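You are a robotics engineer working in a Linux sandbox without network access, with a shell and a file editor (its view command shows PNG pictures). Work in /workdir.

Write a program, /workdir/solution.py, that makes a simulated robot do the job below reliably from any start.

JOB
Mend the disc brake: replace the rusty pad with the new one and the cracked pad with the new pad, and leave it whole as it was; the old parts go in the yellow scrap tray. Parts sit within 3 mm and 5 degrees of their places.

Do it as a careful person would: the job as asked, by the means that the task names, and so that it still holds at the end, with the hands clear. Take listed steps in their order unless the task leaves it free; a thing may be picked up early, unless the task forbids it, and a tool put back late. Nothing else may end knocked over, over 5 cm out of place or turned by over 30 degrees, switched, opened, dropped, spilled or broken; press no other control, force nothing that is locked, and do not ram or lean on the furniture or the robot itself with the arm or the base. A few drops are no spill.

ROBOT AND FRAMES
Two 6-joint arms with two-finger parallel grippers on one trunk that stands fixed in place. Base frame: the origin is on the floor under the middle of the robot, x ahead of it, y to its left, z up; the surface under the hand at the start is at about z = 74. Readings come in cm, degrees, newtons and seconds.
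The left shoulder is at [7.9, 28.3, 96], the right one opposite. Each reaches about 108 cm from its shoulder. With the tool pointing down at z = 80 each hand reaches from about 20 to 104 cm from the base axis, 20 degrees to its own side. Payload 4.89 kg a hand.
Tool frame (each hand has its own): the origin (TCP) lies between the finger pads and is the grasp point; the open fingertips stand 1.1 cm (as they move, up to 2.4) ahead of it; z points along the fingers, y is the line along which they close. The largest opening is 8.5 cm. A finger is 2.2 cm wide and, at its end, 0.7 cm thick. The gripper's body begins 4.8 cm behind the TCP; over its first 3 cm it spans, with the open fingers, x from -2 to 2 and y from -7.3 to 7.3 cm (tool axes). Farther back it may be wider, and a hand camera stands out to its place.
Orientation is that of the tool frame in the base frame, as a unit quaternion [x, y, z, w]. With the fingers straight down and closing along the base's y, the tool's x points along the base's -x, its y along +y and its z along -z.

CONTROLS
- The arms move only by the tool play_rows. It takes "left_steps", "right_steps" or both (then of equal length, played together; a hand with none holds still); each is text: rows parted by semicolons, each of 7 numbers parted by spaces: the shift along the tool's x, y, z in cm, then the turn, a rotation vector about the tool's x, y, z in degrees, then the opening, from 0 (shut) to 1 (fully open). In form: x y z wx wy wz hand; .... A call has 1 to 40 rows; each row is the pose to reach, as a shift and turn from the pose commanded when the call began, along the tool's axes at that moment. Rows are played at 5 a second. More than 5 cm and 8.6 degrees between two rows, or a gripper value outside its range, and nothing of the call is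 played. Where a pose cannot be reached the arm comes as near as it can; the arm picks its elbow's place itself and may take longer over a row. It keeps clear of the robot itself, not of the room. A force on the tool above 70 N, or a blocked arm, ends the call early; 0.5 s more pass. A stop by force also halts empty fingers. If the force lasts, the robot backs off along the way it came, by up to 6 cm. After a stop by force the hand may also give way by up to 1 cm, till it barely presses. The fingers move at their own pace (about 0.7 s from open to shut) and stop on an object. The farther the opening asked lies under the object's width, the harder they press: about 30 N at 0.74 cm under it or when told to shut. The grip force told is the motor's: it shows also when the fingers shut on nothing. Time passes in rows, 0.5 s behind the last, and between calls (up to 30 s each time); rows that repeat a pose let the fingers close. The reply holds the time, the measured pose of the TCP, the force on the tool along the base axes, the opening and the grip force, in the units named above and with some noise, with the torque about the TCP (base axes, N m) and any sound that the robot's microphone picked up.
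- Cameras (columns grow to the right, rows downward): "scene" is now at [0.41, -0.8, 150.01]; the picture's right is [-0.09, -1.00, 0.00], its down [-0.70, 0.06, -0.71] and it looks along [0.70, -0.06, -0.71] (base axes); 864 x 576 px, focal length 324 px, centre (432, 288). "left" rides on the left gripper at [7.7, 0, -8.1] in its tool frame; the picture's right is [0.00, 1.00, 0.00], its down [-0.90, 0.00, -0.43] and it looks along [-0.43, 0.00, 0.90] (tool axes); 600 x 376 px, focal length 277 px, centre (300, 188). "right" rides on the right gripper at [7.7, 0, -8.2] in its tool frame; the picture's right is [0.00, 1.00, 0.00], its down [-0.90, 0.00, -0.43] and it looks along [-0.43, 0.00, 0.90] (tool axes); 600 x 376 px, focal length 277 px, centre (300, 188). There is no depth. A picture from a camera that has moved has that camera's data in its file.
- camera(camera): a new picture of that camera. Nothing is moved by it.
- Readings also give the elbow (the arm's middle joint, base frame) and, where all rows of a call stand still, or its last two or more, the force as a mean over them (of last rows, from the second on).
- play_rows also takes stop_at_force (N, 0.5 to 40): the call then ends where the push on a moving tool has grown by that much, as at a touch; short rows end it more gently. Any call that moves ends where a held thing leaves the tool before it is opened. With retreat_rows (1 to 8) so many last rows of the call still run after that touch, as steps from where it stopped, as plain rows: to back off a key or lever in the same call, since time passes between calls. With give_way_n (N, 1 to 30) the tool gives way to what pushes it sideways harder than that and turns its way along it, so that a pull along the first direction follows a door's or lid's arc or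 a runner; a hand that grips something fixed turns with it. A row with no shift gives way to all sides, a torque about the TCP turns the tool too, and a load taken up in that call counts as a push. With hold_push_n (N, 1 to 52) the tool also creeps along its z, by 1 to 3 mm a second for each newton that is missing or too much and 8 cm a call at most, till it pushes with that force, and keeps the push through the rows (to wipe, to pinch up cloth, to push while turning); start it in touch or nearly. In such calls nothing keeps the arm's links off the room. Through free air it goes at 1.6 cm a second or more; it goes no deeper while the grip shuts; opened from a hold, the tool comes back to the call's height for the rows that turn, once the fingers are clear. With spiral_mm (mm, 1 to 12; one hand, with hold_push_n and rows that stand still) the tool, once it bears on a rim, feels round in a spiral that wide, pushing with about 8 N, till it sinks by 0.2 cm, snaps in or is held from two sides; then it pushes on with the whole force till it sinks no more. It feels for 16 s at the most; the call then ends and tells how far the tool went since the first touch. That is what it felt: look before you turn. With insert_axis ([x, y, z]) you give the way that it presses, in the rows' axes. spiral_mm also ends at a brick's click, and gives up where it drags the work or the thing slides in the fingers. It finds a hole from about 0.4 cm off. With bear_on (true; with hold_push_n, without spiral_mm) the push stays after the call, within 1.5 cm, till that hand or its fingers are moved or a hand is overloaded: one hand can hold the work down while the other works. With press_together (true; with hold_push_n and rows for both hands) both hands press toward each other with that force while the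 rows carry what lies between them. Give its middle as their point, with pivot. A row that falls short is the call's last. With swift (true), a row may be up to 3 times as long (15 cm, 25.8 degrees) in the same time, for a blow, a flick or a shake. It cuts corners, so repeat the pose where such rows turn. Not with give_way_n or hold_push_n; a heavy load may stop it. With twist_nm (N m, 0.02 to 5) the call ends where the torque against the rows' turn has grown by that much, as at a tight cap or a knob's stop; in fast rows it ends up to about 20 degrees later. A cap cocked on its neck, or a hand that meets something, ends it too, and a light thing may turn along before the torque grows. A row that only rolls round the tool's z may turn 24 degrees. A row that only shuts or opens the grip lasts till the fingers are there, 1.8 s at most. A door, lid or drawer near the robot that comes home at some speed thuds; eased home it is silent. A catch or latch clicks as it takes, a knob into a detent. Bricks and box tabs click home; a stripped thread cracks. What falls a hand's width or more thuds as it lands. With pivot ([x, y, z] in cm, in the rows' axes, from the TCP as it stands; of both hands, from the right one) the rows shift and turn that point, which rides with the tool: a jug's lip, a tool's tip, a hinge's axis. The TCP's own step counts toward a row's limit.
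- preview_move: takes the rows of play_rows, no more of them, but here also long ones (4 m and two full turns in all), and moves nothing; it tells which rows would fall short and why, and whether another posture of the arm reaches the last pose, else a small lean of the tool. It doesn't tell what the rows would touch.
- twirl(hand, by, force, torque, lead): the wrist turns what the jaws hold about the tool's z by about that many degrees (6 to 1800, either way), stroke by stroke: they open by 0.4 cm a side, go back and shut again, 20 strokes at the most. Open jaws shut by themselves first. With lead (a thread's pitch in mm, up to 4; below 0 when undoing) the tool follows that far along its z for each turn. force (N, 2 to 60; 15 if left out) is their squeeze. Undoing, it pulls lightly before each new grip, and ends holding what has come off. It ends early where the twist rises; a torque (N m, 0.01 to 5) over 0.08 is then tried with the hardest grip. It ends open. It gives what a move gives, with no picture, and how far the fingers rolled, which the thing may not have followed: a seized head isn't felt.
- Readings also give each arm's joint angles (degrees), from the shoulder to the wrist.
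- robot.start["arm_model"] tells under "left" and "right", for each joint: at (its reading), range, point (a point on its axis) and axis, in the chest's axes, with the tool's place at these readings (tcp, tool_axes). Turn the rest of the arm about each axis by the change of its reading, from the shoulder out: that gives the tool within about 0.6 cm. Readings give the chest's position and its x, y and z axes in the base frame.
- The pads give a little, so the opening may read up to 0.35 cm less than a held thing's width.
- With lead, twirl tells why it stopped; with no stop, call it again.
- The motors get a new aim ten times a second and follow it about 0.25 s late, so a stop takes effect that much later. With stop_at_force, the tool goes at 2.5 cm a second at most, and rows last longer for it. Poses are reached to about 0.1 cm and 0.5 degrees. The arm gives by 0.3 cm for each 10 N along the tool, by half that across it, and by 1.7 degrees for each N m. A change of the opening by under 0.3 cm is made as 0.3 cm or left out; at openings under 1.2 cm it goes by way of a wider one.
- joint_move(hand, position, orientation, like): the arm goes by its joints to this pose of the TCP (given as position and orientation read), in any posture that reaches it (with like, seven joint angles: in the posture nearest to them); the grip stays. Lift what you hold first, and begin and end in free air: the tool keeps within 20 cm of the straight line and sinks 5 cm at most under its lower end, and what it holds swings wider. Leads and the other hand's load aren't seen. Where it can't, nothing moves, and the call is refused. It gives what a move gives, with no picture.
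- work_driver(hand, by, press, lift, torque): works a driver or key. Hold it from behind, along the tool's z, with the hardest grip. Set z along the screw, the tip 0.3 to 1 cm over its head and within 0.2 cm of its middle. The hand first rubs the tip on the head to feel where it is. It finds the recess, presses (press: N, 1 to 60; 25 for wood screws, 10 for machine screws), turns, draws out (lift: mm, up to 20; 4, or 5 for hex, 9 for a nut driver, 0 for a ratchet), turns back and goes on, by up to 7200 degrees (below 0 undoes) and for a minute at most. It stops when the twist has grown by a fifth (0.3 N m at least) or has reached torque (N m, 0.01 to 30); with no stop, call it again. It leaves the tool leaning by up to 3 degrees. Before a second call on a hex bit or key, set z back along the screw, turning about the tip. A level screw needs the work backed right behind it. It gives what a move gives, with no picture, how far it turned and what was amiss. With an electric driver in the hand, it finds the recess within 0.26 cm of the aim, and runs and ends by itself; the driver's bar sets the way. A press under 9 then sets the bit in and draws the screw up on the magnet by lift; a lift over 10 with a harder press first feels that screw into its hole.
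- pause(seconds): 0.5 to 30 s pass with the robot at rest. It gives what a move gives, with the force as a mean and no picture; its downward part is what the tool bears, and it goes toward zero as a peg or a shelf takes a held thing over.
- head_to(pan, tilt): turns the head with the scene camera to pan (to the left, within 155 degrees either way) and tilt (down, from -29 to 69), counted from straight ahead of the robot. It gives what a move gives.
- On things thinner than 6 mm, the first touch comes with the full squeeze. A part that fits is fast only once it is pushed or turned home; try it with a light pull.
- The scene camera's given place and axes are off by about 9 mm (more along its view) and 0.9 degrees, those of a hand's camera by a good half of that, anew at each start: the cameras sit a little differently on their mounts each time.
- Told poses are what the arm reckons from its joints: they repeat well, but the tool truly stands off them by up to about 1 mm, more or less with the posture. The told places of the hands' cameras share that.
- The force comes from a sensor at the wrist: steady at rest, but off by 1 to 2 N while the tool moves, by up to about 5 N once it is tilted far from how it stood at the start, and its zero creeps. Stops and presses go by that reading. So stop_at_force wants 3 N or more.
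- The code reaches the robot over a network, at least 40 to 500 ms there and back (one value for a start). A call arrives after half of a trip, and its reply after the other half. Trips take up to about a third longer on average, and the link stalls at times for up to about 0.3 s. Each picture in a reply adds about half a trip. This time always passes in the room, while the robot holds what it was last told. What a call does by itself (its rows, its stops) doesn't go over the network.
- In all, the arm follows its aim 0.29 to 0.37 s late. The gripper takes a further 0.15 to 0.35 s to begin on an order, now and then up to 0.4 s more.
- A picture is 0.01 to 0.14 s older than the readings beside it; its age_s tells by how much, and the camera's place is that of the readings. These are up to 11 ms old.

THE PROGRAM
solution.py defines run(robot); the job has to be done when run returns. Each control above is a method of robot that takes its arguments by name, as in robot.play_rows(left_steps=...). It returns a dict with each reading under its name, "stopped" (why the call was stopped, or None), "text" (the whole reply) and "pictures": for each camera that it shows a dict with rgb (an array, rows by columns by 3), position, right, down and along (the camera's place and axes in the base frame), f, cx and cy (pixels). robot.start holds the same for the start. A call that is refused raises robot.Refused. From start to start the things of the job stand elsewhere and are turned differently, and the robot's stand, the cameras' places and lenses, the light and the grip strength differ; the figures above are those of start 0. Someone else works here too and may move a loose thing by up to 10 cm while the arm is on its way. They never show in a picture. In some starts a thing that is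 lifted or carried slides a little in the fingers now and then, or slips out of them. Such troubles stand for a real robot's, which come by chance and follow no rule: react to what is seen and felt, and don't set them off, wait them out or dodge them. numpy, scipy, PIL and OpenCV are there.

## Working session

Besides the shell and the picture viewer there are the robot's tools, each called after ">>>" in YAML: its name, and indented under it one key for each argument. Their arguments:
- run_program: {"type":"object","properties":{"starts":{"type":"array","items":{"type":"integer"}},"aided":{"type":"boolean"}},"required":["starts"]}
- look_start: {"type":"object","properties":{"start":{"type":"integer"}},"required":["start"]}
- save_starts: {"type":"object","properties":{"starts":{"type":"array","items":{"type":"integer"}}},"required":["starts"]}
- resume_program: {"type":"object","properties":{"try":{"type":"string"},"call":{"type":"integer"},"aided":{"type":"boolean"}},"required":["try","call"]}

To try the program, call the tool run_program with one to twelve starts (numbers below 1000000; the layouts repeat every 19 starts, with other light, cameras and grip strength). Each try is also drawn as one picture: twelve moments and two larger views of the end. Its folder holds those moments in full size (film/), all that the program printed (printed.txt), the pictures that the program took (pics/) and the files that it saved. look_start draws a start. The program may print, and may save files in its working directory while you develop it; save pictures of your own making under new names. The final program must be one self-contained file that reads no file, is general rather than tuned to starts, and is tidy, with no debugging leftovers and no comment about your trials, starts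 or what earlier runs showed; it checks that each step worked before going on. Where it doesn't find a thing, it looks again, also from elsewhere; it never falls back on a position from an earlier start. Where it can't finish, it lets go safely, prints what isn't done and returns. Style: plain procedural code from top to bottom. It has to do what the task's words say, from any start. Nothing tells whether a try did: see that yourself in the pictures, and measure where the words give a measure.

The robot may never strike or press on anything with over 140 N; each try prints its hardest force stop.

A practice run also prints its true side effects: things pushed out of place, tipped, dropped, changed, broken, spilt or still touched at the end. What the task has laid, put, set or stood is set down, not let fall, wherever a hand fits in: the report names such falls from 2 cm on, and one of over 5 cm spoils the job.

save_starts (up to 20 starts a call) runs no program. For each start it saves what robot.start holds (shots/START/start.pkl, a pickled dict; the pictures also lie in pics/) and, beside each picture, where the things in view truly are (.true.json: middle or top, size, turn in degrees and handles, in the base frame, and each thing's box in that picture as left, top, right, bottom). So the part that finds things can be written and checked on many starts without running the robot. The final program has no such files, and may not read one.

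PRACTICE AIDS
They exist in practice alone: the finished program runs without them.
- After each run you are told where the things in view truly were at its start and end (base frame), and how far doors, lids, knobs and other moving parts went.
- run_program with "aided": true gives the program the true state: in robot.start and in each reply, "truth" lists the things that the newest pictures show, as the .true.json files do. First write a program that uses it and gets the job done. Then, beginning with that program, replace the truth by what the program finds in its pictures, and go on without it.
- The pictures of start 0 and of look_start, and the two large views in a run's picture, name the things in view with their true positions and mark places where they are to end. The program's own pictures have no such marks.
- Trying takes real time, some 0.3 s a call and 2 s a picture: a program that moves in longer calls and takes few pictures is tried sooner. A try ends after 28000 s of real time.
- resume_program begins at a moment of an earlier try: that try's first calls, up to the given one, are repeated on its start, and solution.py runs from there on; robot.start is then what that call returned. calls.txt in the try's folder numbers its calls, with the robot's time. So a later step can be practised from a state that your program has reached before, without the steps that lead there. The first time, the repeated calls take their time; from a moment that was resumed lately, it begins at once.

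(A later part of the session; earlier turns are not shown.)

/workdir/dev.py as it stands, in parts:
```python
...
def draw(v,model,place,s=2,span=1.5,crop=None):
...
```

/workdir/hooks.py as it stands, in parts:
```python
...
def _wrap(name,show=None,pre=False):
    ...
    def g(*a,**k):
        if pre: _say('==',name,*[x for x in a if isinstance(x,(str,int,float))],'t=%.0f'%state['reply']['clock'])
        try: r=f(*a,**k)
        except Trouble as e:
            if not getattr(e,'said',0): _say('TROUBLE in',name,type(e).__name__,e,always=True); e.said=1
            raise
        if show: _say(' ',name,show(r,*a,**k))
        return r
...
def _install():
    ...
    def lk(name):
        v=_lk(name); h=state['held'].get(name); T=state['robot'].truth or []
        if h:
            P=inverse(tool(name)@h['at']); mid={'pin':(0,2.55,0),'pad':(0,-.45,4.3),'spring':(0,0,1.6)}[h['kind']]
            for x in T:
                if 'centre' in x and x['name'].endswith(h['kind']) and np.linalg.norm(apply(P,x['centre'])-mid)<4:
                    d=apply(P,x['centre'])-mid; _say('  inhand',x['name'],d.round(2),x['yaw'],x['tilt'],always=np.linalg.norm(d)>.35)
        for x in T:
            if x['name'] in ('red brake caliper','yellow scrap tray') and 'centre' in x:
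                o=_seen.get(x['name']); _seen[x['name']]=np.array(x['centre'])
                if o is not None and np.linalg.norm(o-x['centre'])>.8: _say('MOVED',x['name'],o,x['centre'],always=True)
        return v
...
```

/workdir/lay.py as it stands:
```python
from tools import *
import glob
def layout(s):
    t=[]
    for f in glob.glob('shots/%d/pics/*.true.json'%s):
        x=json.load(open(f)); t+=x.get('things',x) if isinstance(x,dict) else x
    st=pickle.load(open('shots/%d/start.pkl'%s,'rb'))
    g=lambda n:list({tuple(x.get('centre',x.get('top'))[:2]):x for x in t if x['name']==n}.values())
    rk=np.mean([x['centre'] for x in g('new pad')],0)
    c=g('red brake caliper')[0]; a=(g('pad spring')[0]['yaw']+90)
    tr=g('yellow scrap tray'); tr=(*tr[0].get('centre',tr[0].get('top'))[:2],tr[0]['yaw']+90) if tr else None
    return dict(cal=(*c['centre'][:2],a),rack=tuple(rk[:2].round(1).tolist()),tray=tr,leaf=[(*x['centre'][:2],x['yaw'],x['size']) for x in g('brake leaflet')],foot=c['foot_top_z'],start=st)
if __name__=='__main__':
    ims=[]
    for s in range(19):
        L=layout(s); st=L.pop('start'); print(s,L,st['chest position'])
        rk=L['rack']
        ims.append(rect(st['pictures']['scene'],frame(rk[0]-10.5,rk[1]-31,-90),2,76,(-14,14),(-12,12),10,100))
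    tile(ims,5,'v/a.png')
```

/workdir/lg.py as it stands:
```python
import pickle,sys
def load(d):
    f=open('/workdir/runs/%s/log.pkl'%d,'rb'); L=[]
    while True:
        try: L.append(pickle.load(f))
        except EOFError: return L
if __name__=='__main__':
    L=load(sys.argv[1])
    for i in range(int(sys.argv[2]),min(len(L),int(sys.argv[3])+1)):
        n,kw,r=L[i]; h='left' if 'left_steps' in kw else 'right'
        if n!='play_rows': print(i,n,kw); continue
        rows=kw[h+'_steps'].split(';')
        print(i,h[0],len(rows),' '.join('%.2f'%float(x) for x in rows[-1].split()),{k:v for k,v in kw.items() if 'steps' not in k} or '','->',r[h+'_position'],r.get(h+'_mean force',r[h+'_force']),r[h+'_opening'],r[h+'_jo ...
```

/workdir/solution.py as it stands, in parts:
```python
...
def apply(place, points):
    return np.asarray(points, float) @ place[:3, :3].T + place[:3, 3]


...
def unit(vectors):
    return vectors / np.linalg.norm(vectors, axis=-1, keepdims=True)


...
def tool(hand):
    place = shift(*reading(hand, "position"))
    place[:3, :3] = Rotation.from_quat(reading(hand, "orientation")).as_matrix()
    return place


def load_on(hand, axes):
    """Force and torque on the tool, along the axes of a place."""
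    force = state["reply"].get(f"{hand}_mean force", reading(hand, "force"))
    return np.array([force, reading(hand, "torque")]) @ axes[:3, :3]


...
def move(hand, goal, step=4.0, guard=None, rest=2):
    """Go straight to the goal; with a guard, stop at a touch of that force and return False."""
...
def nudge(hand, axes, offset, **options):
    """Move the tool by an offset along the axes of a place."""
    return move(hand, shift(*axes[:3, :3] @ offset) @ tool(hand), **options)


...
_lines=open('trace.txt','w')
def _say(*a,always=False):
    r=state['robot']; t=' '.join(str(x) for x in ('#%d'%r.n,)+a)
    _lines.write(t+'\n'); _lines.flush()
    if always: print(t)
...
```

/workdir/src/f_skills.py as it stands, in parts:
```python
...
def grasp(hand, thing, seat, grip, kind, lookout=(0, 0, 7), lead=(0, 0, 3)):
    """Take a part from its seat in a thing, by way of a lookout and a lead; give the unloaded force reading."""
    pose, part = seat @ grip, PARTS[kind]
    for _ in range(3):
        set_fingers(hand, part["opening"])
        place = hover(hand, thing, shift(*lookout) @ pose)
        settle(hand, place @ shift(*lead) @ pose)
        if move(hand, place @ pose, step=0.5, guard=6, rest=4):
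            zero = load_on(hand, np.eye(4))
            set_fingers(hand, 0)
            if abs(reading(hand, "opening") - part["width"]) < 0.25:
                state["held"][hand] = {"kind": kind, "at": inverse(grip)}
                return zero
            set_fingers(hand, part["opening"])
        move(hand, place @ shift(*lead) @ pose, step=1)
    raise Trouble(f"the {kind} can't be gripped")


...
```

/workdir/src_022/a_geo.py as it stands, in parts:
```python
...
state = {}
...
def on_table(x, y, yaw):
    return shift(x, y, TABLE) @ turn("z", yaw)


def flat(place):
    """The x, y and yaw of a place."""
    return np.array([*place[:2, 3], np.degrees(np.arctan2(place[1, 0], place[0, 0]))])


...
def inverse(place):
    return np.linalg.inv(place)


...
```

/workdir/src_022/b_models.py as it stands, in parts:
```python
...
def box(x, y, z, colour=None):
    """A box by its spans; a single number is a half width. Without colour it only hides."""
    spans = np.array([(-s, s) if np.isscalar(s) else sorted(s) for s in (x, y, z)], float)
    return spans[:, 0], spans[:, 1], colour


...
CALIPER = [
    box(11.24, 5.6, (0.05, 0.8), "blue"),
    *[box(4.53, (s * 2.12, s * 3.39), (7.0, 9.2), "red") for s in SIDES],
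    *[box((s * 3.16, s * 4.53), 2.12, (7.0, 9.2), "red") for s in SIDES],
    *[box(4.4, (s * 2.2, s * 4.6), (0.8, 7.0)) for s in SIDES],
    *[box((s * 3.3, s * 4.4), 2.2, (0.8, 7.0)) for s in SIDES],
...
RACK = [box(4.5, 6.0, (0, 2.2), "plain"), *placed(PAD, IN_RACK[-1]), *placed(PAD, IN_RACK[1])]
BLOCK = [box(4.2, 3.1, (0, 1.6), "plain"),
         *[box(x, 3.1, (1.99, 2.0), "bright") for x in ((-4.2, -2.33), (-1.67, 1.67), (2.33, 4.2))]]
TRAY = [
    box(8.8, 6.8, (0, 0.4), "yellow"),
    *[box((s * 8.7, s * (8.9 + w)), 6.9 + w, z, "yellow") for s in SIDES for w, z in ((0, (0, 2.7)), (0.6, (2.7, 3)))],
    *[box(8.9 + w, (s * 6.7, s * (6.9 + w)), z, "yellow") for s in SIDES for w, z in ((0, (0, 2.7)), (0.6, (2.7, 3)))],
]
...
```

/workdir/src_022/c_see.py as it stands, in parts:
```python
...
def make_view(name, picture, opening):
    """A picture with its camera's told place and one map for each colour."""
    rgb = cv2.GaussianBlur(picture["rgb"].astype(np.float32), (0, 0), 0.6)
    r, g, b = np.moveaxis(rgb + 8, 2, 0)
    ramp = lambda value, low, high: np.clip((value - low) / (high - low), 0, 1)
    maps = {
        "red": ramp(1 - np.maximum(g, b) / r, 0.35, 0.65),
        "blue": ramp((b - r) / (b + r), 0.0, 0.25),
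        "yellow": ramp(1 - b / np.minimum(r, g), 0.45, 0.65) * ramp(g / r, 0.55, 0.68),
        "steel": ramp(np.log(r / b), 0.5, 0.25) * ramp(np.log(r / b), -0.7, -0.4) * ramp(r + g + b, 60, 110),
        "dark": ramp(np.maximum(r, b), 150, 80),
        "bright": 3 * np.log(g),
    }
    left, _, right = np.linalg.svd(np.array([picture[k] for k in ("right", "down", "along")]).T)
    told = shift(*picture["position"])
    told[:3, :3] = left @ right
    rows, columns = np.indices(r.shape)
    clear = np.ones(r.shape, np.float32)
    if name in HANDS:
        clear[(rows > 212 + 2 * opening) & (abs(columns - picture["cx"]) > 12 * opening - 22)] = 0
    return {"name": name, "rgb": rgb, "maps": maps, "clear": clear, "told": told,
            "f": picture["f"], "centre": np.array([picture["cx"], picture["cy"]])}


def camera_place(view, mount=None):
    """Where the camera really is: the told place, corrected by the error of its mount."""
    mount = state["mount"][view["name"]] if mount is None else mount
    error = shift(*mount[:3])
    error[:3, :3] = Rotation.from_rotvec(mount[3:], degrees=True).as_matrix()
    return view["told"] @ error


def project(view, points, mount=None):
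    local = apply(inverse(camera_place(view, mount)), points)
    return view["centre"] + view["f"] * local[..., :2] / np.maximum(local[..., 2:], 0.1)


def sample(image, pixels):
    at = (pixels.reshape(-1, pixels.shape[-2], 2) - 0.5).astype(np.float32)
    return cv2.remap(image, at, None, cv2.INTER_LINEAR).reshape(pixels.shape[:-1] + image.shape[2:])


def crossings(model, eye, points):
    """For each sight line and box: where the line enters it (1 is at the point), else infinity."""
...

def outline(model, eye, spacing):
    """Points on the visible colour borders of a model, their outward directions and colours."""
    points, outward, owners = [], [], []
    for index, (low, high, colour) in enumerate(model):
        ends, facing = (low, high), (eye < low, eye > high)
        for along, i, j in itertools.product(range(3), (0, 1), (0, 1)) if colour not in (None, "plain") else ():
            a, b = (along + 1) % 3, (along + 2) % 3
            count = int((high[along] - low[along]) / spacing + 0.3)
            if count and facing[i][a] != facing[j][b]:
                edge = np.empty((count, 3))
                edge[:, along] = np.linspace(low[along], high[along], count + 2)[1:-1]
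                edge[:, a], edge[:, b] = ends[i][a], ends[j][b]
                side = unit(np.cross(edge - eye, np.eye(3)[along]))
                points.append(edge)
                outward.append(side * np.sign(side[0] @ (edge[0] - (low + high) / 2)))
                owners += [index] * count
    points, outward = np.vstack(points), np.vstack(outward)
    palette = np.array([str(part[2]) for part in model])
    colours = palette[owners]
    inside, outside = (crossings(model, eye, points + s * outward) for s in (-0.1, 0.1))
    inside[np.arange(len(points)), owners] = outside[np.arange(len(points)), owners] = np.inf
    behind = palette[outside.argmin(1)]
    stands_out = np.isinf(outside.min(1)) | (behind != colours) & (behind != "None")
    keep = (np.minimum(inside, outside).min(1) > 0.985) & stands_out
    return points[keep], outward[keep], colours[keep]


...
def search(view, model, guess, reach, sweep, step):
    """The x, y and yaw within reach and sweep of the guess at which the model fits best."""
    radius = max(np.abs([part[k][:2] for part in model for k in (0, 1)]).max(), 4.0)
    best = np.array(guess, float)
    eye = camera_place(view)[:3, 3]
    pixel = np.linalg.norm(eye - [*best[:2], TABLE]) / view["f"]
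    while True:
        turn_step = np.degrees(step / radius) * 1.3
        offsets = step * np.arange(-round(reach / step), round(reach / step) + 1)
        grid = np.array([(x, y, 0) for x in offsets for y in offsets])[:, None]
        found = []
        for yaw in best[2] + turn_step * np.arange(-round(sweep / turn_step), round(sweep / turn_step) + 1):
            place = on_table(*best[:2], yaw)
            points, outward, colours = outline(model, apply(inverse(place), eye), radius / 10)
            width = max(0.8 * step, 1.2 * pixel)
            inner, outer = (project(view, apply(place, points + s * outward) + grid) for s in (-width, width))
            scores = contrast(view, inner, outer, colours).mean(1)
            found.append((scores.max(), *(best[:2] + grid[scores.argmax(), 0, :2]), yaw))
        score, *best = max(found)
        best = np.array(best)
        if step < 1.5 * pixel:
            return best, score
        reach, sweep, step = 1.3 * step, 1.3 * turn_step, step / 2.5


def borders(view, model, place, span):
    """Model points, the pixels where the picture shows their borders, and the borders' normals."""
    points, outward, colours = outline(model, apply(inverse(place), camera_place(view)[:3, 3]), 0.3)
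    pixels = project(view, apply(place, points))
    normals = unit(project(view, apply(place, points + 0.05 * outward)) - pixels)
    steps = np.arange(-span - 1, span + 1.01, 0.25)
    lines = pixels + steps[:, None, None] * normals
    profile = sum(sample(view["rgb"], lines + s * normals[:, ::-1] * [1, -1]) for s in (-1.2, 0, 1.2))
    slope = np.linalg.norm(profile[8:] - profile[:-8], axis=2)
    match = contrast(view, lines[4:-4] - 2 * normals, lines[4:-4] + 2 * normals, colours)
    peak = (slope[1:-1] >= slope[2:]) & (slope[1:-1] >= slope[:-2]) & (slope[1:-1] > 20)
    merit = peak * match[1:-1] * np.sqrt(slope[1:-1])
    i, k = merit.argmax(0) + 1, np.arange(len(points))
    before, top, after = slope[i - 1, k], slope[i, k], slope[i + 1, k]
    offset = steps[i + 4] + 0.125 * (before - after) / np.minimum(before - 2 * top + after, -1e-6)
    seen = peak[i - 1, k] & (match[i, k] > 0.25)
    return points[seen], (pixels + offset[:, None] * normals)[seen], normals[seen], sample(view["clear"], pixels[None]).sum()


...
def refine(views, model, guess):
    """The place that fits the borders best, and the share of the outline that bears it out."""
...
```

```bash
cd /workdir && cat > t8.py <<'E'
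from dev import *
import sys
S=pickle.load(open('sightings.pkl','rb'))
if len(sys.argv)>1: exec(open(sys.argv[1]).read())
rng=np.random.default_rng(0)
res=[]
first={}
for s in S:
    state['mount'][s['cam']]=s['mount']
    rk=s['lay']['rack']
    state['models']={"caliper": CALIPER, "rack": RACK, "block": BLOCK, "tray": TRAY}
    t0=first.setdefault(s['run'],s['true'])
    ref=s['ref'].copy(); ref[:2]=s['true']
    guess=on_table(*(ref+rng.normal(0,1,3)*(.15,.15,.5)))
    state['places']=dict(caliper=guess,rack=on_table(*rk,0),block=on_table(rk[0]-10.5,rk[1]-31,0),tray=on_table(*s['lay']['tray']))
    v=make_view(s['cam'],s['pic'],s['opening'])
    g=search(v,CALIPER,flat(guess),.8,2,.25)[0]
    p,sh=REF(v,g) if 'REF' in globals() else refine([v],CALIPER,g)
    e=flat(inverse(on_table(*ref))@p)
    slant=np.degrees(np.arccos(-camera_place(v)[2,2]))
    res.append((*e,sh,slant,np.linalg.norm(t0-s['true'])>.25))
R=np.array(res); np.save('res.npy',R)
for nm,m in (('steep',R[:,4]<45),('oblique',R[:,4]>=45)):
    Q=R[m]; still=Q[:,5]==0
    print(nm,m.sum(),'mean',Q[:,:4].mean(0),'sd uv',Q[:,:2].std(0),'sd yaw',Q[still,2].std().round(2),'n>0.25',(abs(Q[:,:2]).max(1)>.25).sum(),'min share',Q[:,3].min().round(2))
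for k in np.argsort(-abs(R[:,:2]).max(1))[:10]: print(k,S[k]['run'],S[k]['i'],S[k]['cam'],R[k])
E
time python t8.py
```

```text
steep 83 mean [-0.02 -0.03 -0.04  0.8 ] sd uv [0.1  0.09] sd yaw 0.25 n>0.25 2 min share 0.51
oblique 202 mean [-0.02  0.06 -0.07  0.8 ] sd uv [0.1  0.15] sd yaw 0.27 n>0.25 22 min share 0.43
268 025_start32 49 right [-0.1   0.48 -1.47  0.46 57.83  0.  ]
132 023_start16 87 right [-0.07  0.45 -0.08  0.81 58.54  0.  ]
269 025_start32 55 right [-0.11  0.45 -1.44  0.44 57.86  0.  ]
103 023_start13 87 right [ 0.    0.45 -1.12  0.56 57.92  0.  ]
270 025_start32 61 right [-0.1   0.45 -1.45  0.43 57.9   0.  ]
130 023_start16 50 right [ 0.03  0.42  0.1   0.81 58.47  0.  ]
101 023_start13 50 right [ 0.08  0.41 -1.42  0.49 57.83  0.  ]
142 023_start16 324 right [ 0.    0.4   0.09  0.82 58.55  0.  ]
274 025_start35 87 right [-0.16  0.39  0.12  0.76 58.17  0.  ]
282 025_start35 267 right [-0.08  0.39 -0.02  0.78 57.98  0.  ]
real	0m13.552s
user	0m13.366s
sys	0m0.353s
```

```bash
cd /workdir && cat > t9.py <<'E'
from dev import *
import sys
S=pickle.load(open('sightings.pkl','rb'))
ims=[]
for k in map(int,sys.argv[1:]):
    s=S[k]; state['mount'][s['cam']]=s['mount']; v=make_view(s['cam'],s['pic'],s['opening']); v['raw']=s['pic']['rgb']
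    ref=s['ref'].copy(); ref[:2]=s['true']; print(s['mount'],s['ref'],s['true'])
    ims.append(draw(v,CALIPER,on_table(*ref),s=3,crop=400,span=4)[:700])
Image.fromarray(np.hstack(ims)).save('v/a.png')
E
python t9.py 132 274
```

```text
[ 0.23  0.31 -0.1  -0.59 -0.16  0.28] [80.72 19.19 -8.24] [80.7 19. ]
[-0.45 -0.56 -1.32 -0.26 -0.05  0.24] [80.58 19.16 -7.92] [80.7 19. ]
```

View /workdir/v/a.png

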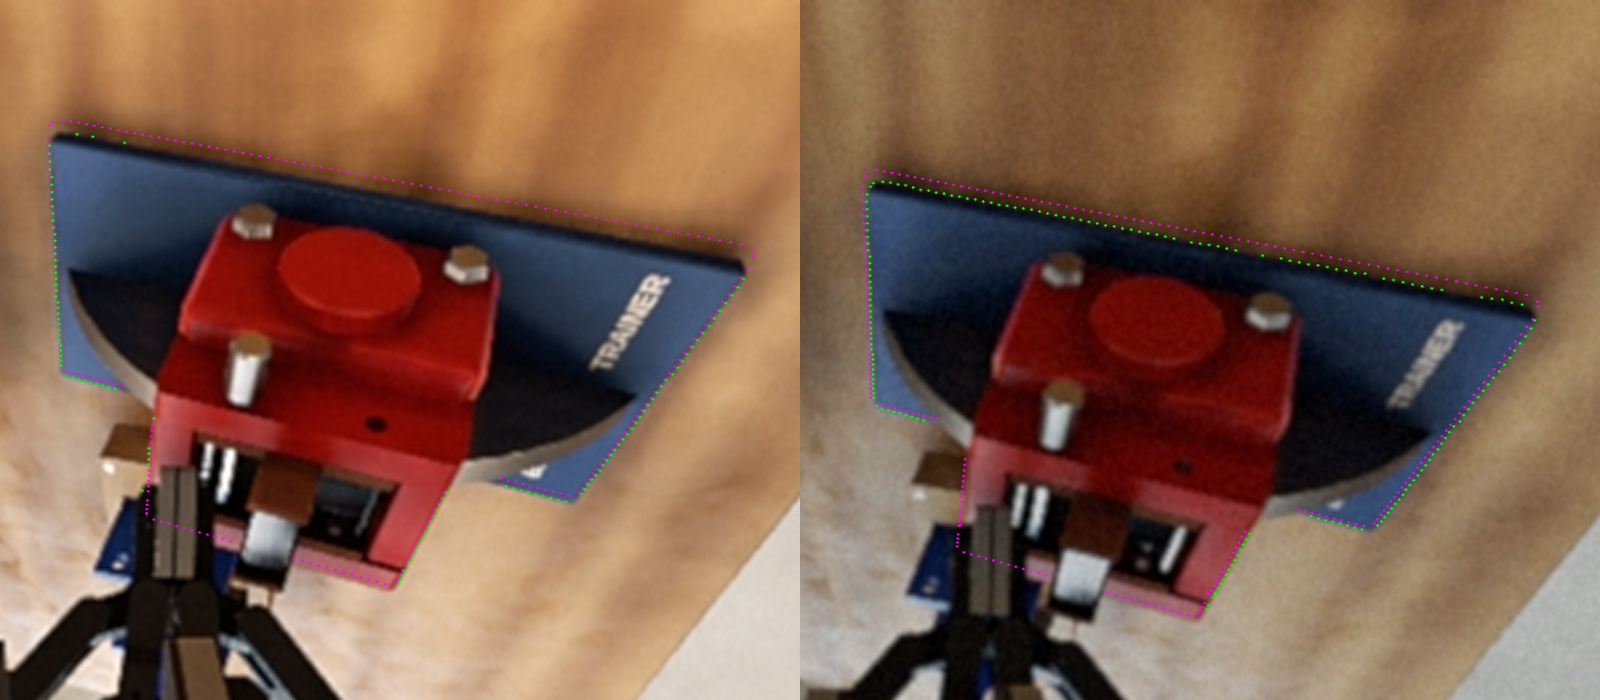

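```bash
cd /workdir && for z in "0.2, 0.8" "0.35, 0.8" "0.35,0.65"; do cat > var.py <<E
CALIPER[0]=box(11.24,5.6,($z),'blue')
E
echo $z; python t8.py var.py | head -5; done
cat > var.py <<'E'
CALIPER[0]=box(11.24,5.6,(.25,.75),'blue')
_mv=make_view
def make_view(n,p,o):
    v=_mv(n,p,o); r,g,b=np.moveaxis(v['rgb']+8,2,0)
    v['maps']['red']=np.clip(((r-g-np.maximum(g-b,0))/r-.1)/.35,0,1)
    return v
E
echo red;  python t8.py var.py
```

```text
0.2, 0.8
steep 83 mean [-0.02 -0.02 -0.04  0.8 ] sd uv [0.1  0.09] sd yaw 0.26 n>0.25 1 min share 0.5
oblique 202 mean [-0.02  0.03 -0.07  0.82] sd uv [0.1  0.12] sd yaw 0.26 n>0.25 16 min share 0.44
268 025_start32 49 right [-0.11  0.39 -1.37  0.46 57.83  0.  ]
132 023_start16 87 right [-0.07  0.37 -0.09  0.8  58.54  0.  ]
270 025_start32 61 right [-0.11  0.36 -1.43  0.44 57.9   0.  ]
0.35, 0.8
steep 83 mean [-0.02 -0.   -0.04  0.8 ] sd uv [0.1  0.08] sd yaw 0.26 n>0.25 0 min share 0.51
oblique 202 mean [-0.02  0.   -0.07  0.82] sd uv [0.1  0.11] sd yaw 0.25 n>0.25 6 min share 0.46
268 025_start32 49 right [-0.11  0.3  -1.35  0.46 57.83  0.  ]
107 023_start14 43 left [-0.04 -0.29 -0.39  0.81 47.5   0.  ]
132 023_start16 87 right [-0.07  0.28 -0.09  0.8  58.54  0.  ]
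0.35,0.65
steep 83 mean [-0.03  0.    0.03  0.69] sd uv [0.1  0.09] sd yaw 0.43 n>0.25 3 min share 0.47
oblique 202 mean [-0.03  0.   -0.05  0.68] sd uv [0.1 0.1] sd yaw 0.25 n>0.25 5 min share 0.35
107 023_start14 43 left [-0.07 -0.33 -0.08  0.64 47.5   0.  ]
115 023_start14 210 left [ 0.   -0.32 -0.48  0.81 50.55  0.  ]
113 023_start14 168 left [-0.01 -0.29 -0.96  0.61 40.27  0.  ]
red
steep 83 mean [-0.03 -0.02 -0.04  0.79] sd uv [0.1  0.09] sd yaw 0.27 n>0.25 1 min share 0.5
oblique 202 mean [-0.03  0.03 -0.06  0.86] sd uv [0.1  0.11] sd yaw 0.25 n>0.25 12 min share 0.52
268 025_start32 49 right [-0.11  0.36 -1.34  0.52 57.83  0.  ]
132 023_start16 87 right [-0.08  0.34 -0.09  0.85 58.54  0.  ]
269 025_start32 55 right [-0.12  0.34 -1.32  0.52 57.86  0.  ]
270 025_start32 61 right [-0.11  0.33 -1.32  0.52 57.9   0.  ]
130 023_start16 50 right [ 0.02  0.31  0.07  0.84 58.47  0.  ]
107 023_start14 43 left [-0.04 -0.3  -0.26  0.77 47.5   0.  ]
142 023_start16 324 right [-0.01  0.29  0.06  0.88 58.55  0.  ]
101 023_start13 50 right [ 0.06  0.29 -1.34  0.62 57.83  0.  ]
115 023_start14 210 left [-0.01 -0.27 -0.48  0.86 50.55  0.  ]
274 025_start35 87 right [-0.17  0.27  0.12  0.88 58.17  0.  ]
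```

```bash
cd /workdir && python - <<'E'
import re
def sub(f,a,b):
    s=open(f).read(); assert s.count(a)==1,(f,a,s.count(a)); open(f,'w').write(s.replace(a,b))
sub('src/b_models.py','box(11.24, 5.6, (0.05, 0.8), "blue")','box(11.24, 5.6, (0.38, 0.8), "blue")')
sub('src/c_see.py','''"red": ramp(1 - np.maximum(g, b) / r, 0.35, 0.65),''','''"red": ramp((r - g - np.maximum(g - b, 0)) / r, 0.1, 0.45),''')
sub('src/c_see.py','''def outline(model, eye, spacing):''','''def in_sight(eye, points, model):
    """Which of a model's points are not hidden behind another known thing."""
    free = np.ones(len(points), bool)
    for name, place in state["places"].items():
        if state["models"][name] is not model:
            local = apply(inverse(place), np.vstack([eye, points]))
            free &= crossings(state["models"][name], local[0], local[1:]).min(1) > 0.98
    return free


def outline(model, eye, spacing):''')
sub('src/c_see.py','''    points, outward, colours = outline(model, apply(inverse(place), camera_place(view)[:3, 3]), 0.3)
    pixels = project(view, apply(place, points))
''','''    eye = camera_place(view)[:3, 3]
    points, outward, colours = outline(model, apply(inverse(place), eye), 0.3)
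    pixels = project(view, apply(place, points))
    clear = sample(view["clear"], pixels[None])[0] * in_sight(eye, apply(place, points + 0.1 * outward), model)
''')
sub('src/c_see.py','''    seen = peak[i - 1, k] & (match[i, k] > 0.25)
    return points[seen], (pixels + offset[:, None] * normals)[seen], normals[seen], sample(view["clear"], pixels[None]).sum()''','''    seen = peak[i - 1, k] & (match[i, k] * clear > 0.25)
    return points[seen], (pixels + offset[:, None] * normals)[seen], normals[seen], clear.sum()''')
sub('src/f_skills.py','''        if move(hand, place @ pose, step=0.5, guard=6, rest=4):
            zero = load_on(hand, np.eye(4))
''','''        touched = not move(hand, place @ pose, step=0.5, guard=6, rest=4)
        if np.linalg.norm((tool(hand) - place @ pose)[:3, 3]) < 0.6:
            if touched:
                nudge(hand, place, 0.2 * unit(np.array(lead)), step=0.3, rest=4)
            zero = load_on(hand, np.eye(4))
''')
E
python t8.py; sh mk.sh dev - - x2.py; python - <<'E'
s=open('/workdir/solution.py').read()
s=s.replace("always=np.linalg.norm(d)>.35","always=False").replace("type(e).__name__,e,always=True)","type(e).__name__,e,always=not isinstance(e,Dropped))")
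open('/workdir/solution.py','w').write(s)
E
grep -n "_run=run" solution.py; grep -n "^def run" solution.py
```

```text
steep 83 mean [-0.02 -0.   -0.04  0.8 ] sd uv [0.1  0.09] sd yaw 0.26 n>0.25 0 min share 0.51
oblique 202 mean [-0.02 -0.   -0.04  0.86] sd uv [0.1 0.1] sd yaw 0.19 n>0.25 2 min share 0.67
107 023_start14 43 left [-0.04 -0.29 -0.4   0.78 47.5   0.  ]
132 023_start16 87 right [-0.07  0.27 -0.1   0.85 58.54  0.  ]
115 023_start14 210 left [-0.01 -0.25 -0.48  0.84 50.55  0.  ]
130 023_start16 50 right [ 0.02  0.23  0.08  0.84 58.47  0.  ]
113 023_start14 168 left [-0.04 -0.23 -0.44  0.8  40.27  0.  ]
98 023_start12 308 left [-0.13  0.23 -0.08  0.9  48.13  0.  ]
7 022_start11 115 left [-0.22  0.03  0.14  0.79 25.58  0.  ]
85 023_start11 212 left [-0.22 -0.04 -0.26  0.7  40.62  0.  ]
254 025_start30 50 right [-0.22 -0.09 -0.11  0.81 57.87  0.  ]
142 023_start16 324 right [-0.    0.22  0.06  0.88 58.55  0.  ]
1207:_run=run
1056:def run(robot):
1111:def run(robot):
1216:def run(robot):
```

>>> run_program:
  starts: [38,39,40,42,44,45,47,49,51,53]
  aided: true

```text
start 38: the program ran to its end; ended at 620 s after 224 calls; force stops 0; side effects: bp spring on the floor; bp old r was dropped, not set down; bp old l was dropped, not set down; picture: runs/026_start38/film.png
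truly, at the start (base frame, cm): red brake caliper middle [79.2, 14.1, 78.6], turned 84.0 degrees; new pad middle [81.5, 30.4, 78.9], turned 90.0 degrees; new pad middle [81.5, 24.6, 78.9], turned -90.0 degrees; pad spring middle [79.2, 14.1, 83.4], turned -96.0 degrees; pad pin middle [77.2, 13.5, 82.4], turned -96.0 degrees; pad pin middle [81.1, 13.1, 82.4], turned -96.0 degrees; rusty pad middle [79.4, 15.4, 81.1], turned 84.0 degrees; cracked pad middle [79.1, 12.7, 81.1], turned -96.0 degrees; yellow scrap tray top [73.6, -23.2, 74.4], turned -83.0 degrees; yellow scrap tray middle [73.6, -23.2, 75.5], turned -83.0 degrees; dowel pin middle [69.0, -42.0, 75.9], turned -90.0 degrees
truly, at the end (base frame, cm): red brake caliper middle [79.3, 14.1, 78.6], turned 81.0 degrees; new pad middle [80.9, 20.4, 79.8], turned 85.0 degrees; new pad middle [79.1, 12.2, 84.0], turned -96.0 degrees; pad spring middle [60.3, 63.0, 1.6], turned -160.0 degrees; pad pin middle [80.8, -10.3, 74.5], turned 141.0 degrees; pad pin middle [73.5, -12.2, 74.5], turned -56.0 degrees; rusty pad middle [73.5, -2.8, 76.7], turned 176.0 degrees; cracked pad middle [73.1, -17.5, 76.3], turned -83.0 degrees; yellow scrap tray top [73.6, -23.4, 74.4], turned -83.0 degrees; dowel pin middle [69.0, -46.0, 75.9], turned -90.0 degrees; idler spindle middle [69.0, -50.5, 76.2], turned -90.0 degrees; dowel pin middle [69.0, -42.0, 75.9], turned -90.0 degrees; drive gear middle [74.0, -50.5, 78.2], turned -90.0 degrees; relief spring middle [74.0, -46.0, 75.8], turned -90.0 degrees; relief plunger middle [74.0, -42.0, 75.6], turned -90.0 degrees
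#224 end t=620 real 720

start 39: the program ran to its end; ended at 587 s after 225 calls; force stops 0; side effects: bp old l was dropped, not set down; bp old r was dropped, not set down; picture: runs/026_start39/film.png
truly, at the start (base frame, cm): red brake caliper middle [83.8, 12.2, 78.6], turned 111.0 degrees; new pad middle [81.5, 30.4, 78.9], turned 90.0 degrees; new pad middle [81.5, 24.6, 78.9], turned -90.0 degrees; pad spring middle [83.8, 12.2, 83.4], turned -69.0 degrees; pad pin middle [82.2, 10.8, 82.4], turned -69.0 degrees; rusty pad middle [83.3, 13.5, 81.1], turned 111.0 degrees; cracked pad middle [84.3, 10.9, 81.1], turned -69.0 degrees; yellow scrap tray top [85.4, -6.9, 74.4], turned -92.0 degrees; dowel pin middle [69.0, -42.0, 75.9], turned -90.0 degrees; relief plunger middle [74.0, -42.0, 75.6], turned -90.0 degrees; yellow scrap tray middle [85.4, -6.9, 75.5], turned -92.0 degrees; dowel pin middle [69.0, -46.0, 75.9], turned -90.0 degrees; relief spring middle [74.0, -46.0, 75.8], turned -90.0 degrees; idler spindle middle [69.0, -50.5, 76.2], turned -90.0 degrees; drive gear middle [74.0, -50.5, 78.2], turned -90.0 degrees
truly, at the end (base frame, cm): red brake caliper middle [84.0, 12.2, 78.6], turned 11.0 degrees; new pad middle [80.0, 20.9, 77.0], turned 90.0 degrees; new pad middle [71.8, 18.3, 74.9], turned 171.0 degrees; pad spring middle [71.1, 28.1, 75.5], turned -65.0 degrees; pad pin middle [63.5, -6.0, 74.5], turned -160.0 degrees; pad pin middle [84.4, -8.1, 74.9], turned -132.0 degrees; rusty pad middle [79.9, 2.2, 76.9], turned 88.0 degrees; cracked pad middle [99.2, -2.9, 76.7], turned -176.0 degrees; yellow scrap tray top [85.4, -7.1, 74.4], turned -92.0 degrees; dowel pin middle [69.0, -46.0, 75.9],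 turned -90.0 degrees; idler spindle middle [69.0, -50.5, 76.2], turned -90.0 degrees; dowel pin middle [69.0, -42.0, 75.9], turned -90.0 degrees; drive gear middle [74.0, -50.5, 78.2], turned -90.0 degrees; relief spring middle [74.0, -46.0, 75.8], turned -90.0 degrees; relief plunger middle [74.0, -42.0, 75.6], turned -90.0 degrees
#225 end t=588 real 724

start 40: the program ran to its end; ended at 606 s after 224 calls; force stops 0; side effects: bp old l on the floor; bp old r was dropped, not set down; bp old l was dropped, not set down; picture: runs/026_start40/film.png
truly, at the start (base frame, cm): red brake caliper middle [83.8, 13.0, 78.6], turned 69.0 degrees; new pad middle [86.5, 30.4, 78.9], turned 90.0 degrees; new pad middle [86.5, 24.6, 78.9], turned -90.0 degrees; pad spring middle [83.8, 13.0, 83.4], turned -111.0 degrees; pad pin middle [81.7, 13.0, 82.4], turned -111.0 degrees; pad pin middle [85.4, 11.5, 82.4], turned -111.0 degrees; rusty pad middle [84.3, 14.3, 81.1], turned 69.0 degrees; cracked pad middle [83.3, 11.7, 81.1], turned -111.0 degrees; yellow scrap tray top [89.5, -20.6, 74.4], turned -59.0 degrees; dowel pin middle [74.0, -42.0, 75.9], turned -90.0 degrees; yellow scrap tray middle [89.5, -20.6, 75.5], turned -59.0 degrees
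truly, at the end (base frame, cm): red brake caliper middle [83.9, 13.0, 78.6], turned 72.0 degrees; new pad middle [85.0, 40.2, 74.7], turned 87.0 degrees; new pad middle [83.9, 10.4, 86.1], turned -118.0 degrees; pad spring middle [76.3, 42.0, 75.6], turned -155.0 degrees; pad pin middle [75.9, 0.1, 76.2], turned 178.0 degrees; pad pin middle [88.2, 0.2, 74.5], turned 24.0 degrees; rusty pad middle [27.3, -6.6, 0.7], turned -25.0 degrees; cracked pad middle [93.4, -20.9, 75.1], turned -142.0 degrees; yellow scrap tray top [89.4, -20.7, 74.4], turned -59.0 degrees; dowel pin middle [74.0, -46.0, 75.9], turned -90.0 degrees; idler spindle middle [74.0, -50.5, 76.2], turned -90.0 degrees; dowel pin middle [74.0, -42.0, 75.9], turned -90.0 degrees; drive gear middle [79.0, -50.5, 78.2], turned -90.0 degrees; relief spring middle [79.0, -46.0, 75.8], turned -90.0 degrees; relief plunger middle [79.0, -42.0, 75.6], turned -90.0 degrees
#224 end t=606 real 738

start 42: the program ran to its end; ended at 395 s after 164 calls; force stops 0; side effects: none; picture: runs/026_start42/film.png
truly, at the start (base frame, cm): red brake caliper middle [82.6, 3.1, 78.6], turned 96.0 degrees; new pad middle [81.5, 25.4, 78.9], turned 90.0 degrees; new pad middle [81.5, 19.6, 78.9], turned -90.0 degrees; pad spring middle [82.6, 3.1, 83.4], turned -84.0 degrees; pad pin middle [80.6, 2.1, 82.4], turned -84.0 degrees; pad pin middle [84.6, 2.5, 82.4], turned -84.0 degrees; rusty pad middle [82.4, 4.5, 81.1], turned 96.0 degrees; cracked pad middle [82.7, 1.7, 81.1], turned -84.0 degrees; yellow scrap tray top [70.6, -19.9, 74.4], turned -90.0 degrees; yellow scrap tray middle [70.6, -19.9, 75.5], turned -90.0 degrees
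truly, at the end (base frame, cm): red brake caliper middle [82.6, 3.1, 78.6], turned -57.0 degrees; new pad middle [81.5, 25.4, 78.9], turned 90.0 degrees; new pad middle [81.5, 19.6, 78.9], turned -90.0 degrees; pad spring middle [81.2, 2.9, 85.6], turned -67.0 degrees; pad pin middle [93.4, -34.6, 74.5], turned -119.0 degrees; pad pin middle [88.8, -6.0, 74.5], turned 153.0 degrees; rusty pad middle [82.5, 4.5, 81.2], turned 96.0 degrees; cracked pad middle [82.8, 1.7, 81.2], turned -84.0 degrees; yellow scrap tray top [70.6, -19.9, 74.4], turned -90.0 degrees; brake leaflet middle [110.9, 14.1, 87.3], turned -90.0 degrees; yellow scrap tray middle [70.6, -19.9, 75.5], turned -90.0 degrees
#164 TROUBLE in grasp Trouble the pad can't be gripped
#164 ENDED BY the pad can't be gripped
#164 end t=395 real 534

start 44: the program ran to its end; ended at 639 s after 224 calls; force stops 0; side effects: bp old r was dropped, not set down; bp old l was dropped, not set down; picture: runs/026_start44/film.png
truly, at the start (base frame, cm): red brake caliper middle [84.4, 11.5, 78.6], turned 71.0 degrees; new pad middle [86.5, 30.4, 78.9], turned 90.0 degrees; new pad middle [86.5, 24.6, 78.9], turned -90.0 degrees; pad spring middle [84.4, 11.5, 83.4], turned -109.0 degrees; pad pin middle [82.3, 11.4, 82.4], turned -109.0 degrees; pad pin middle [86.0, 10.2, 82.4], turned -109.0 degrees; rusty pad middle [84.9, 12.8, 81.1], turned 71.0 degrees; cracked pad middle [84.0, 10.2, 81.1], turned -109.0 degrees; yellow scrap tray top [86.2, -21.8, 74.4], turned -94.0 degrees; yellow scrap tray middle [86.2, -21.8, 75.5], turned -94.0 degrees; dowel pin middle [74.0, -42.0, 75.9], turned -90.0 degrees; relief plunger middle [79.0, -42.0, 75.6], turned -90.0 degrees; dowel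 pin middle [74.0, -46.0, 75.9], turned -90.0 degrees; relief spring middle [79.0, -46.0, 75.8], turned -90.0 degrees
truly, at the end (base frame, cm): red brake caliper middle [84.5, 11.5, 78.6], turned -132.0 degrees; new pad middle [87.6, 38.5, 74.7], turned 85.0 degrees; new pad middle [85.4, 11.6, 86.3], turned -101.0 degrees; pad spring middle [78.6, 24.5, 75.5], turned 25.0 degrees; pad pin middle [77.9, 0.6, 75.6], turned -169.0 degrees; pad pin middle [80.1, -9.3, 74.5], turned 122.0 degrees; rusty pad middle [81.6, -27.2, 76.3], turned 84.0 degrees; cracked pad middle [84.4, -16.4, 76.3], turned -98.0 degrees; yellow scrap tray top [86.2, -21.8, 74.4], turned -94.0 degrees; dowel pin middle [74.0, -46.0, 75.9], turned -90.0 degrees; idler spindle middle [74.0, -50.5, 76.2], turned -90.0 degrees; dowel pin middle [74.0, -42.0, 75.9], turned -90.0 degrees; drive gear middle [79.0, -50.5, 78.2], turned -90.0 degrees; relief spring middle [79.0, -46.0, 75.8], turned -90.0 degrees; relief plunger middle [79.0, -42.0, 75.6], turned -90.0 degrees
#224 end t=638 real 749

start 45: the program ran to its end; ended at 613 s after 224 calls; force stops 0; side effects: bp old r was dropped, not set down; bp old l was dropped, not set down; picture: runs/026_start45/film.png
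truly, at the start (base frame, cm): red brake caliper middle [85.5, 15.6, 78.6], turned 83.0 degrees; new pad middle [81.5, 35.4, 78.9], turned 90.0 degrees; new pad middle [81.5, 29.6, 78.9], turned -90.0 degrees; pad spring middle [85.5, 15.6, 83.4], turned -97.0 degrees; pad pin middle [83.5, 15.0, 82.4], turned -97.0 degrees; rusty pad middle [85.7, 17.0, 81.1], turned 83.0 degrees; yellow scrap tray top [84.6, -10.0, 74.4], turned -71.0 degrees; yellow scrap tray middle [84.6, -10.0, 75.5], turned -71.0 degrees; dowel pin middle [69.0, -37.0, 75.9], turned -90.0 degrees
truly, at the end (base frame, cm): red brake caliper middle [85.6, 15.6, 78.6], turned 76.0 degrees; new pad middle [82.4, 42.6, 76.0], turned -90.0 degrees; new pad middle [73.1, 7.6, 75.9], turned -108.0 degrees; pad spring middle [68.0, 27.6, 75.6], turned -175.0 degrees; pad pin middle [80.7, 6.2, 74.5], turned -178.0 degrees; pad pin middle [63.9, -17.6, 74.5], turned 94.0 degrees; rusty pad middle [87.7, -10.7, 75.1], turned -30.0 degrees; cracked pad middle [78.0, -7.5, 76.7], turned -67.0 degrees; yellow scrap tray top [84.5, -10.0, 74.4], turned -71.0 degrees; idler spindle middle [69.0, -45.5, 76.2], turned -90.0 degrees; dowel pin middle [69.0, -41.0, 75.9], turned -90.0 degrees; dowel pin middle [69.0, -37.0, 75.9], turned -90.0 degrees; drive gear middle [74.0, -45.5, 78.2], turned -90.0 degrees; relief spring middle [74.0, -41.0, 75.8], turned -90.0 degrees; relief plunger middle [74.0, -37.0, 75.6], turned -90.0 degrees
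#224 end t=613 real 738

start 47: the program ran to its end; ended at 617 s after 224 calls; force stops 0; side effects: bp old l was dropped, not set down; bp old r was dropped, not set down; picture: runs/026_start47/film.png
truly, at the start (base frame, cm): red brake caliper middle [85.7, 13.9, 78.6], turned 47.0 degrees; new pad middle [86.5, 35.4, 78.9], turned 90.0 degrees; new pad middle [86.5, 29.6, 78.9], turned -90.0 degrees; pad spring middle [85.7, 13.9, 83.4], turned -133.0 degrees; pad pin middle [83.7, 14.7, 82.4], turned -133.0 degrees; pad pin middle [86.6, 12.0, 82.4], turned -133.0 degrees; rusty pad middle [86.6, 14.9, 81.1], turned 47.0 degrees; cracked pad middle [84.7, 12.9, 81.1], turned -133.0 degrees; yellow scrap tray top [80.3, -16.5, 74.4], turned -76.0 degrees
truly, at the end (base frame, cm): red brake caliper middle [85.7, 13.9, 78.6], turned -133.0 degrees; new pad middle [85.4, 45.3, 74.7], turned 98.0 degrees; new pad middle [87.0, 15.3, 84.0], turned -133.0 degrees; pad spring middle [76.7, 32.1, 75.6], turned -99.0 degrees; pad pin middle [76.8, 8.6, 74.5], turned -38.0 degrees; pad pin middle [99.6, 0.7, 74.5], turned -144.0 degrees; rusty pad middle [77.6, -23.4, 76.4], turned 104.0 degrees; cracked pad middle [74.8, -15.2, 75.3], turned 104.0 degrees; yellow scrap tray top [80.3, -16.4, 74.4], turned -77.0 degrees; idler spindle middle [74.0, -45.5, 76.2], turned -90.0 degrees; dowel pin middle [74.0, -41.0, 75.9], turned -90.0 degrees; dowel pin middle [74.0, -37.0, 75.9], turned -90.0 degrees; drive gear middle [79.0, -45.5, 78.2], turned -90.0 degrees; relief spring middle [79.0, -41.0, 75.8], turned -90.0 degrees; relief plunger middle [79.0, -37.0, 75.6], turned -90.0 degrees
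#224 end t=617 real 729

start 49: the program ran to its end; ended at 598 s after 222 calls; force stops 0; side effects: bp old l was dropped, not set down; picture: runs/026_start49/film.png
truly, at the start (base frame, cm): red brake caliper middle [85.0, 5.3, 78.6], turned 105.0 degrees; new pad middle [81.5, 25.4, 78.9], turned 90.0 degrees; new pad middle [81.5, 19.6, 78.9], turned -90.0 degrees; pad spring middle [85.0, 5.3, 83.4], turned -75.0 degrees; pad pin middle [83.3, 4.0, 82.4], turned -75.0 degrees; pad pin middle [87.2, 5.1, 82.4], turned -75.0 degrees; rusty pad middle [84.7, 6.7, 81.1], turned 105.0 degrees; cracked pad middle [85.4, 4.0, 81.1], turned -75.0 degrees; yellow scrap tray top [82.2, -22.4, 74.4], turned -80.0 degrees; dowel pin middle [69.0, -47.0, 75.9], turned -90.0 degrees; relief plunger middle [74.0, -47.0, 75.6], turned -90.0 degrees; yellow scrap tray middle [82.2, -22.4, 75.5], turned -80.0 degrees; dowel pin middle [69.0, -51.0, 75.9], turned -90.0 degrees; relief spring middle [74.0, -51.0, 75.8], turned -90.0 degrees; idler spindle middle [69.0, -55.5, 76.2], turned -90.0 degrees; drive gear middle [74.0, -55.5, 78.2], turned -90.0 degrees
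truly, at the end (base frame, cm): red brake caliper middle [85.1, 5.3, 78.6], turned -73.0 degrees; new pad middle [84.4, 7.8, 87.7], turned 105.0 degrees; new pad middle [83.2, 12.1, 78.3], turned -74.0 degrees; pad spring middle [72.6, 18.3, 75.6], turned -95.0 degrees; pad pin middle [85.6, -4.2, 75.0], turned -169.0 degrees; pad pin middle [89.9, -4.0, 74.5], turned -160.0 degrees; rusty pad middle [77.5, -20.1, 76.2], turned -80.0 degrees; cracked pad middle [85.4, 4.0, 81.1], turned -75.0 degrees; yellow scrap tray top [82.4, -22.8, 74.4], turned -80.0 degrees; dowel pin middle [69.0, -47.0, 75.9], turned -90.0 degrees; dowel pin middle [69.0, -51.0, 75.9], turned -90.0 degrees; idler spindle middle [69.0, -55.5, 76.2], turned -90.0 degrees; drive gear middle [74.0, -55.5, 78.2], turned -90.0 degrees; relief plunger middle [74.0, -47.0, 75.6], turned -90.0 degrees; relief spring middle [74.0, -51.0, 75.8], turned -90.0 degrees
#222 end t=598 real 753

start 51: the program ran to its end; ended at 627 s after 226 calls; force stops 0; side effects: bp old l was dropped, not set down; bp old r was dropped, not set down; picture: runs/026_start51/film.png
truly, at the start (base frame, cm): red brake caliper middle [78.2, 10.9, 78.6], turned 90.0 degrees; new pad middle [81.5, 35.4, 78.9], turned 90.0 degrees; new pad middle [81.5, 29.6, 78.9], turned -90.0 degrees; pad spring middle [78.2, 10.9, 83.4], turned -90.0 degrees; pad pin middle [76.2, 10.1, 82.4], turned -90.0 degrees; pad pin middle [80.2, 10.1, 82.4], turned -90.0 degrees; rusty pad middle [78.2, 12.3, 81.1], turned 90.0 degrees; cracked pad middle [78.2, 9.5, 81.1], turned -90.0 degrees; yellow scrap tray top [79.0, -15.7, 74.4], turned -92.0 degrees; dowel pin middle [69.0, -37.0, 75.9], turned -90.0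 degrees; relief plunger middle [74.0, -37.0, 75.6], turned -90.0 degrees; yellow scrap tray middle [79.0, -15.7, 75.5], turned -92.0 degrees; dowel pin middle [69.0, -41.0, 75.9], turned -90.0 degrees; relief spring middle [74.0, -41.0, 75.8], turned -90.0 degrees; drive gear middle [74.0, -45.5, 78.2], turned -90.0 degrees; idler spindle middle [69.0, -45.5, 76.2], turned -90.0 degrees
truly, at the end (base frame, cm): red brake caliper middle [78.3, 10.9, 78.6], turned -52.0 degrees; new pad middle [80.8, 17.1, 78.3], turned 73.0 degrees; new pad middle [78.4, 12.8, 84.0], turned -90.0 degrees; pad spring middle [62.5, 26.1, 75.6], turned -32.0 degrees; pad pin middle [76.5, -6.7, 74.5], turned -82.0 degrees; pad pin middle [78.8, -10.5, 76.5], turned -135.0 degrees; rusty pad middle [75.0, -21.5, 76.3], turned 88.0 degrees; cracked pad middle [74.5, -11.6, 76.0], turned -110.0 degrees; yellow scrap tray top [79.0, -15.8, 74.4], turned -92.0 degrees; idler spindle middle [69.0, -45.5, 76.2], turned -90.0 degrees; dowel pin middle [69.0, -41.0, 75.9], turned -90.0 degrees; dowel pin middle [69.0, -37.0, 75.9], turned -90.0 degrees; drive gear middle [74.0, -45.5, 78.2], turned -90.0 degrees; relief spring middle [74.0, -41.0, 75.8], turned -90.0 degrees; relief plunger middle [74.0, -37.0, 75.6], turned -90.0 degrees
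#226 end t=627 real 730

start 53: the program ran to its end; ended at 633 s after 227 calls; force stops 0; side effects: bp spring on the floor; bp old l was dropped, not set down; bp old r was dropped, not set down; picture: runs/026_start53/film.png
truly, at the start (base frame, cm): red brake caliper middle [87.5, 10.9, 78.6], turned 94.0 degrees; new pad middle [86.5, 30.4, 78.9], turned 90.0 degrees; new pad middle [86.5, 24.6, 78.9], turned -90.0 degrees; pad spring middle [87.5, 10.9, 83.4], turned -86.0 degrees; pad pin middle [85.6, 10.0, 82.4], turned -86.0 degrees; pad pin middle [89.6, 10.2, 82.4], turned -86.0 degrees; rusty pad middle [87.4, 12.3, 81.1], turned 94.0 degrees; cracked pad middle [87.6, 9.5, 81.1], turned -86.0 degrees; yellow scrap tray top [84.2, -21.2, 74.4], turned -84.0 degrees; yellow scrap tray middle [84.2, -21.2, 75.5], turned -84.0 degrees; dowel pin middle [74.0, -42.0, 75.9], turned -90.0 degrees
truly, at the end (base frame, cm): red brake caliper middle [87.7, 10.9, 78.6], turned -76.0 degrees; new pad middle [85.8, 20.4, 76.8], turned 90.0 degrees; new pad middle [86.1, 13.9, 84.1], turned -86.0 degrees; pad pin middle [86.0, 2.5, 74.5], turned 76.0 degrees; pad pin middle [85.4, -26.0, 74.9], turned -57.0 degrees; rusty pad middle [91.2, -12.2, 76.4], turned 96.0 degrees; cracked pad middle [82.0, -18.0, 75.1], turned -123.0 degrees; yellow scrap tray top [84.3, -21.3, 74.4], turned -84.0 degrees; dowel pin middle [74.0, -46.0, 75.9], turned -90.0 degrees; idler spindle middle [74.0, -50.5, 76.2], turned -90.0 degrees; dowel pin middle [74.0, -42.0, 75.9], turned -90.0 degrees; drive gear middle [79.0, -50.5, 78.2], turned -90.0 degrees; relief spring middle [79.0, -46.0, 75.8], turned -90.0 degrees; relief plunger middle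 [79.0, -42.0, 75.6], turned -90.0 degrees
#227 end t=633 real 756
```

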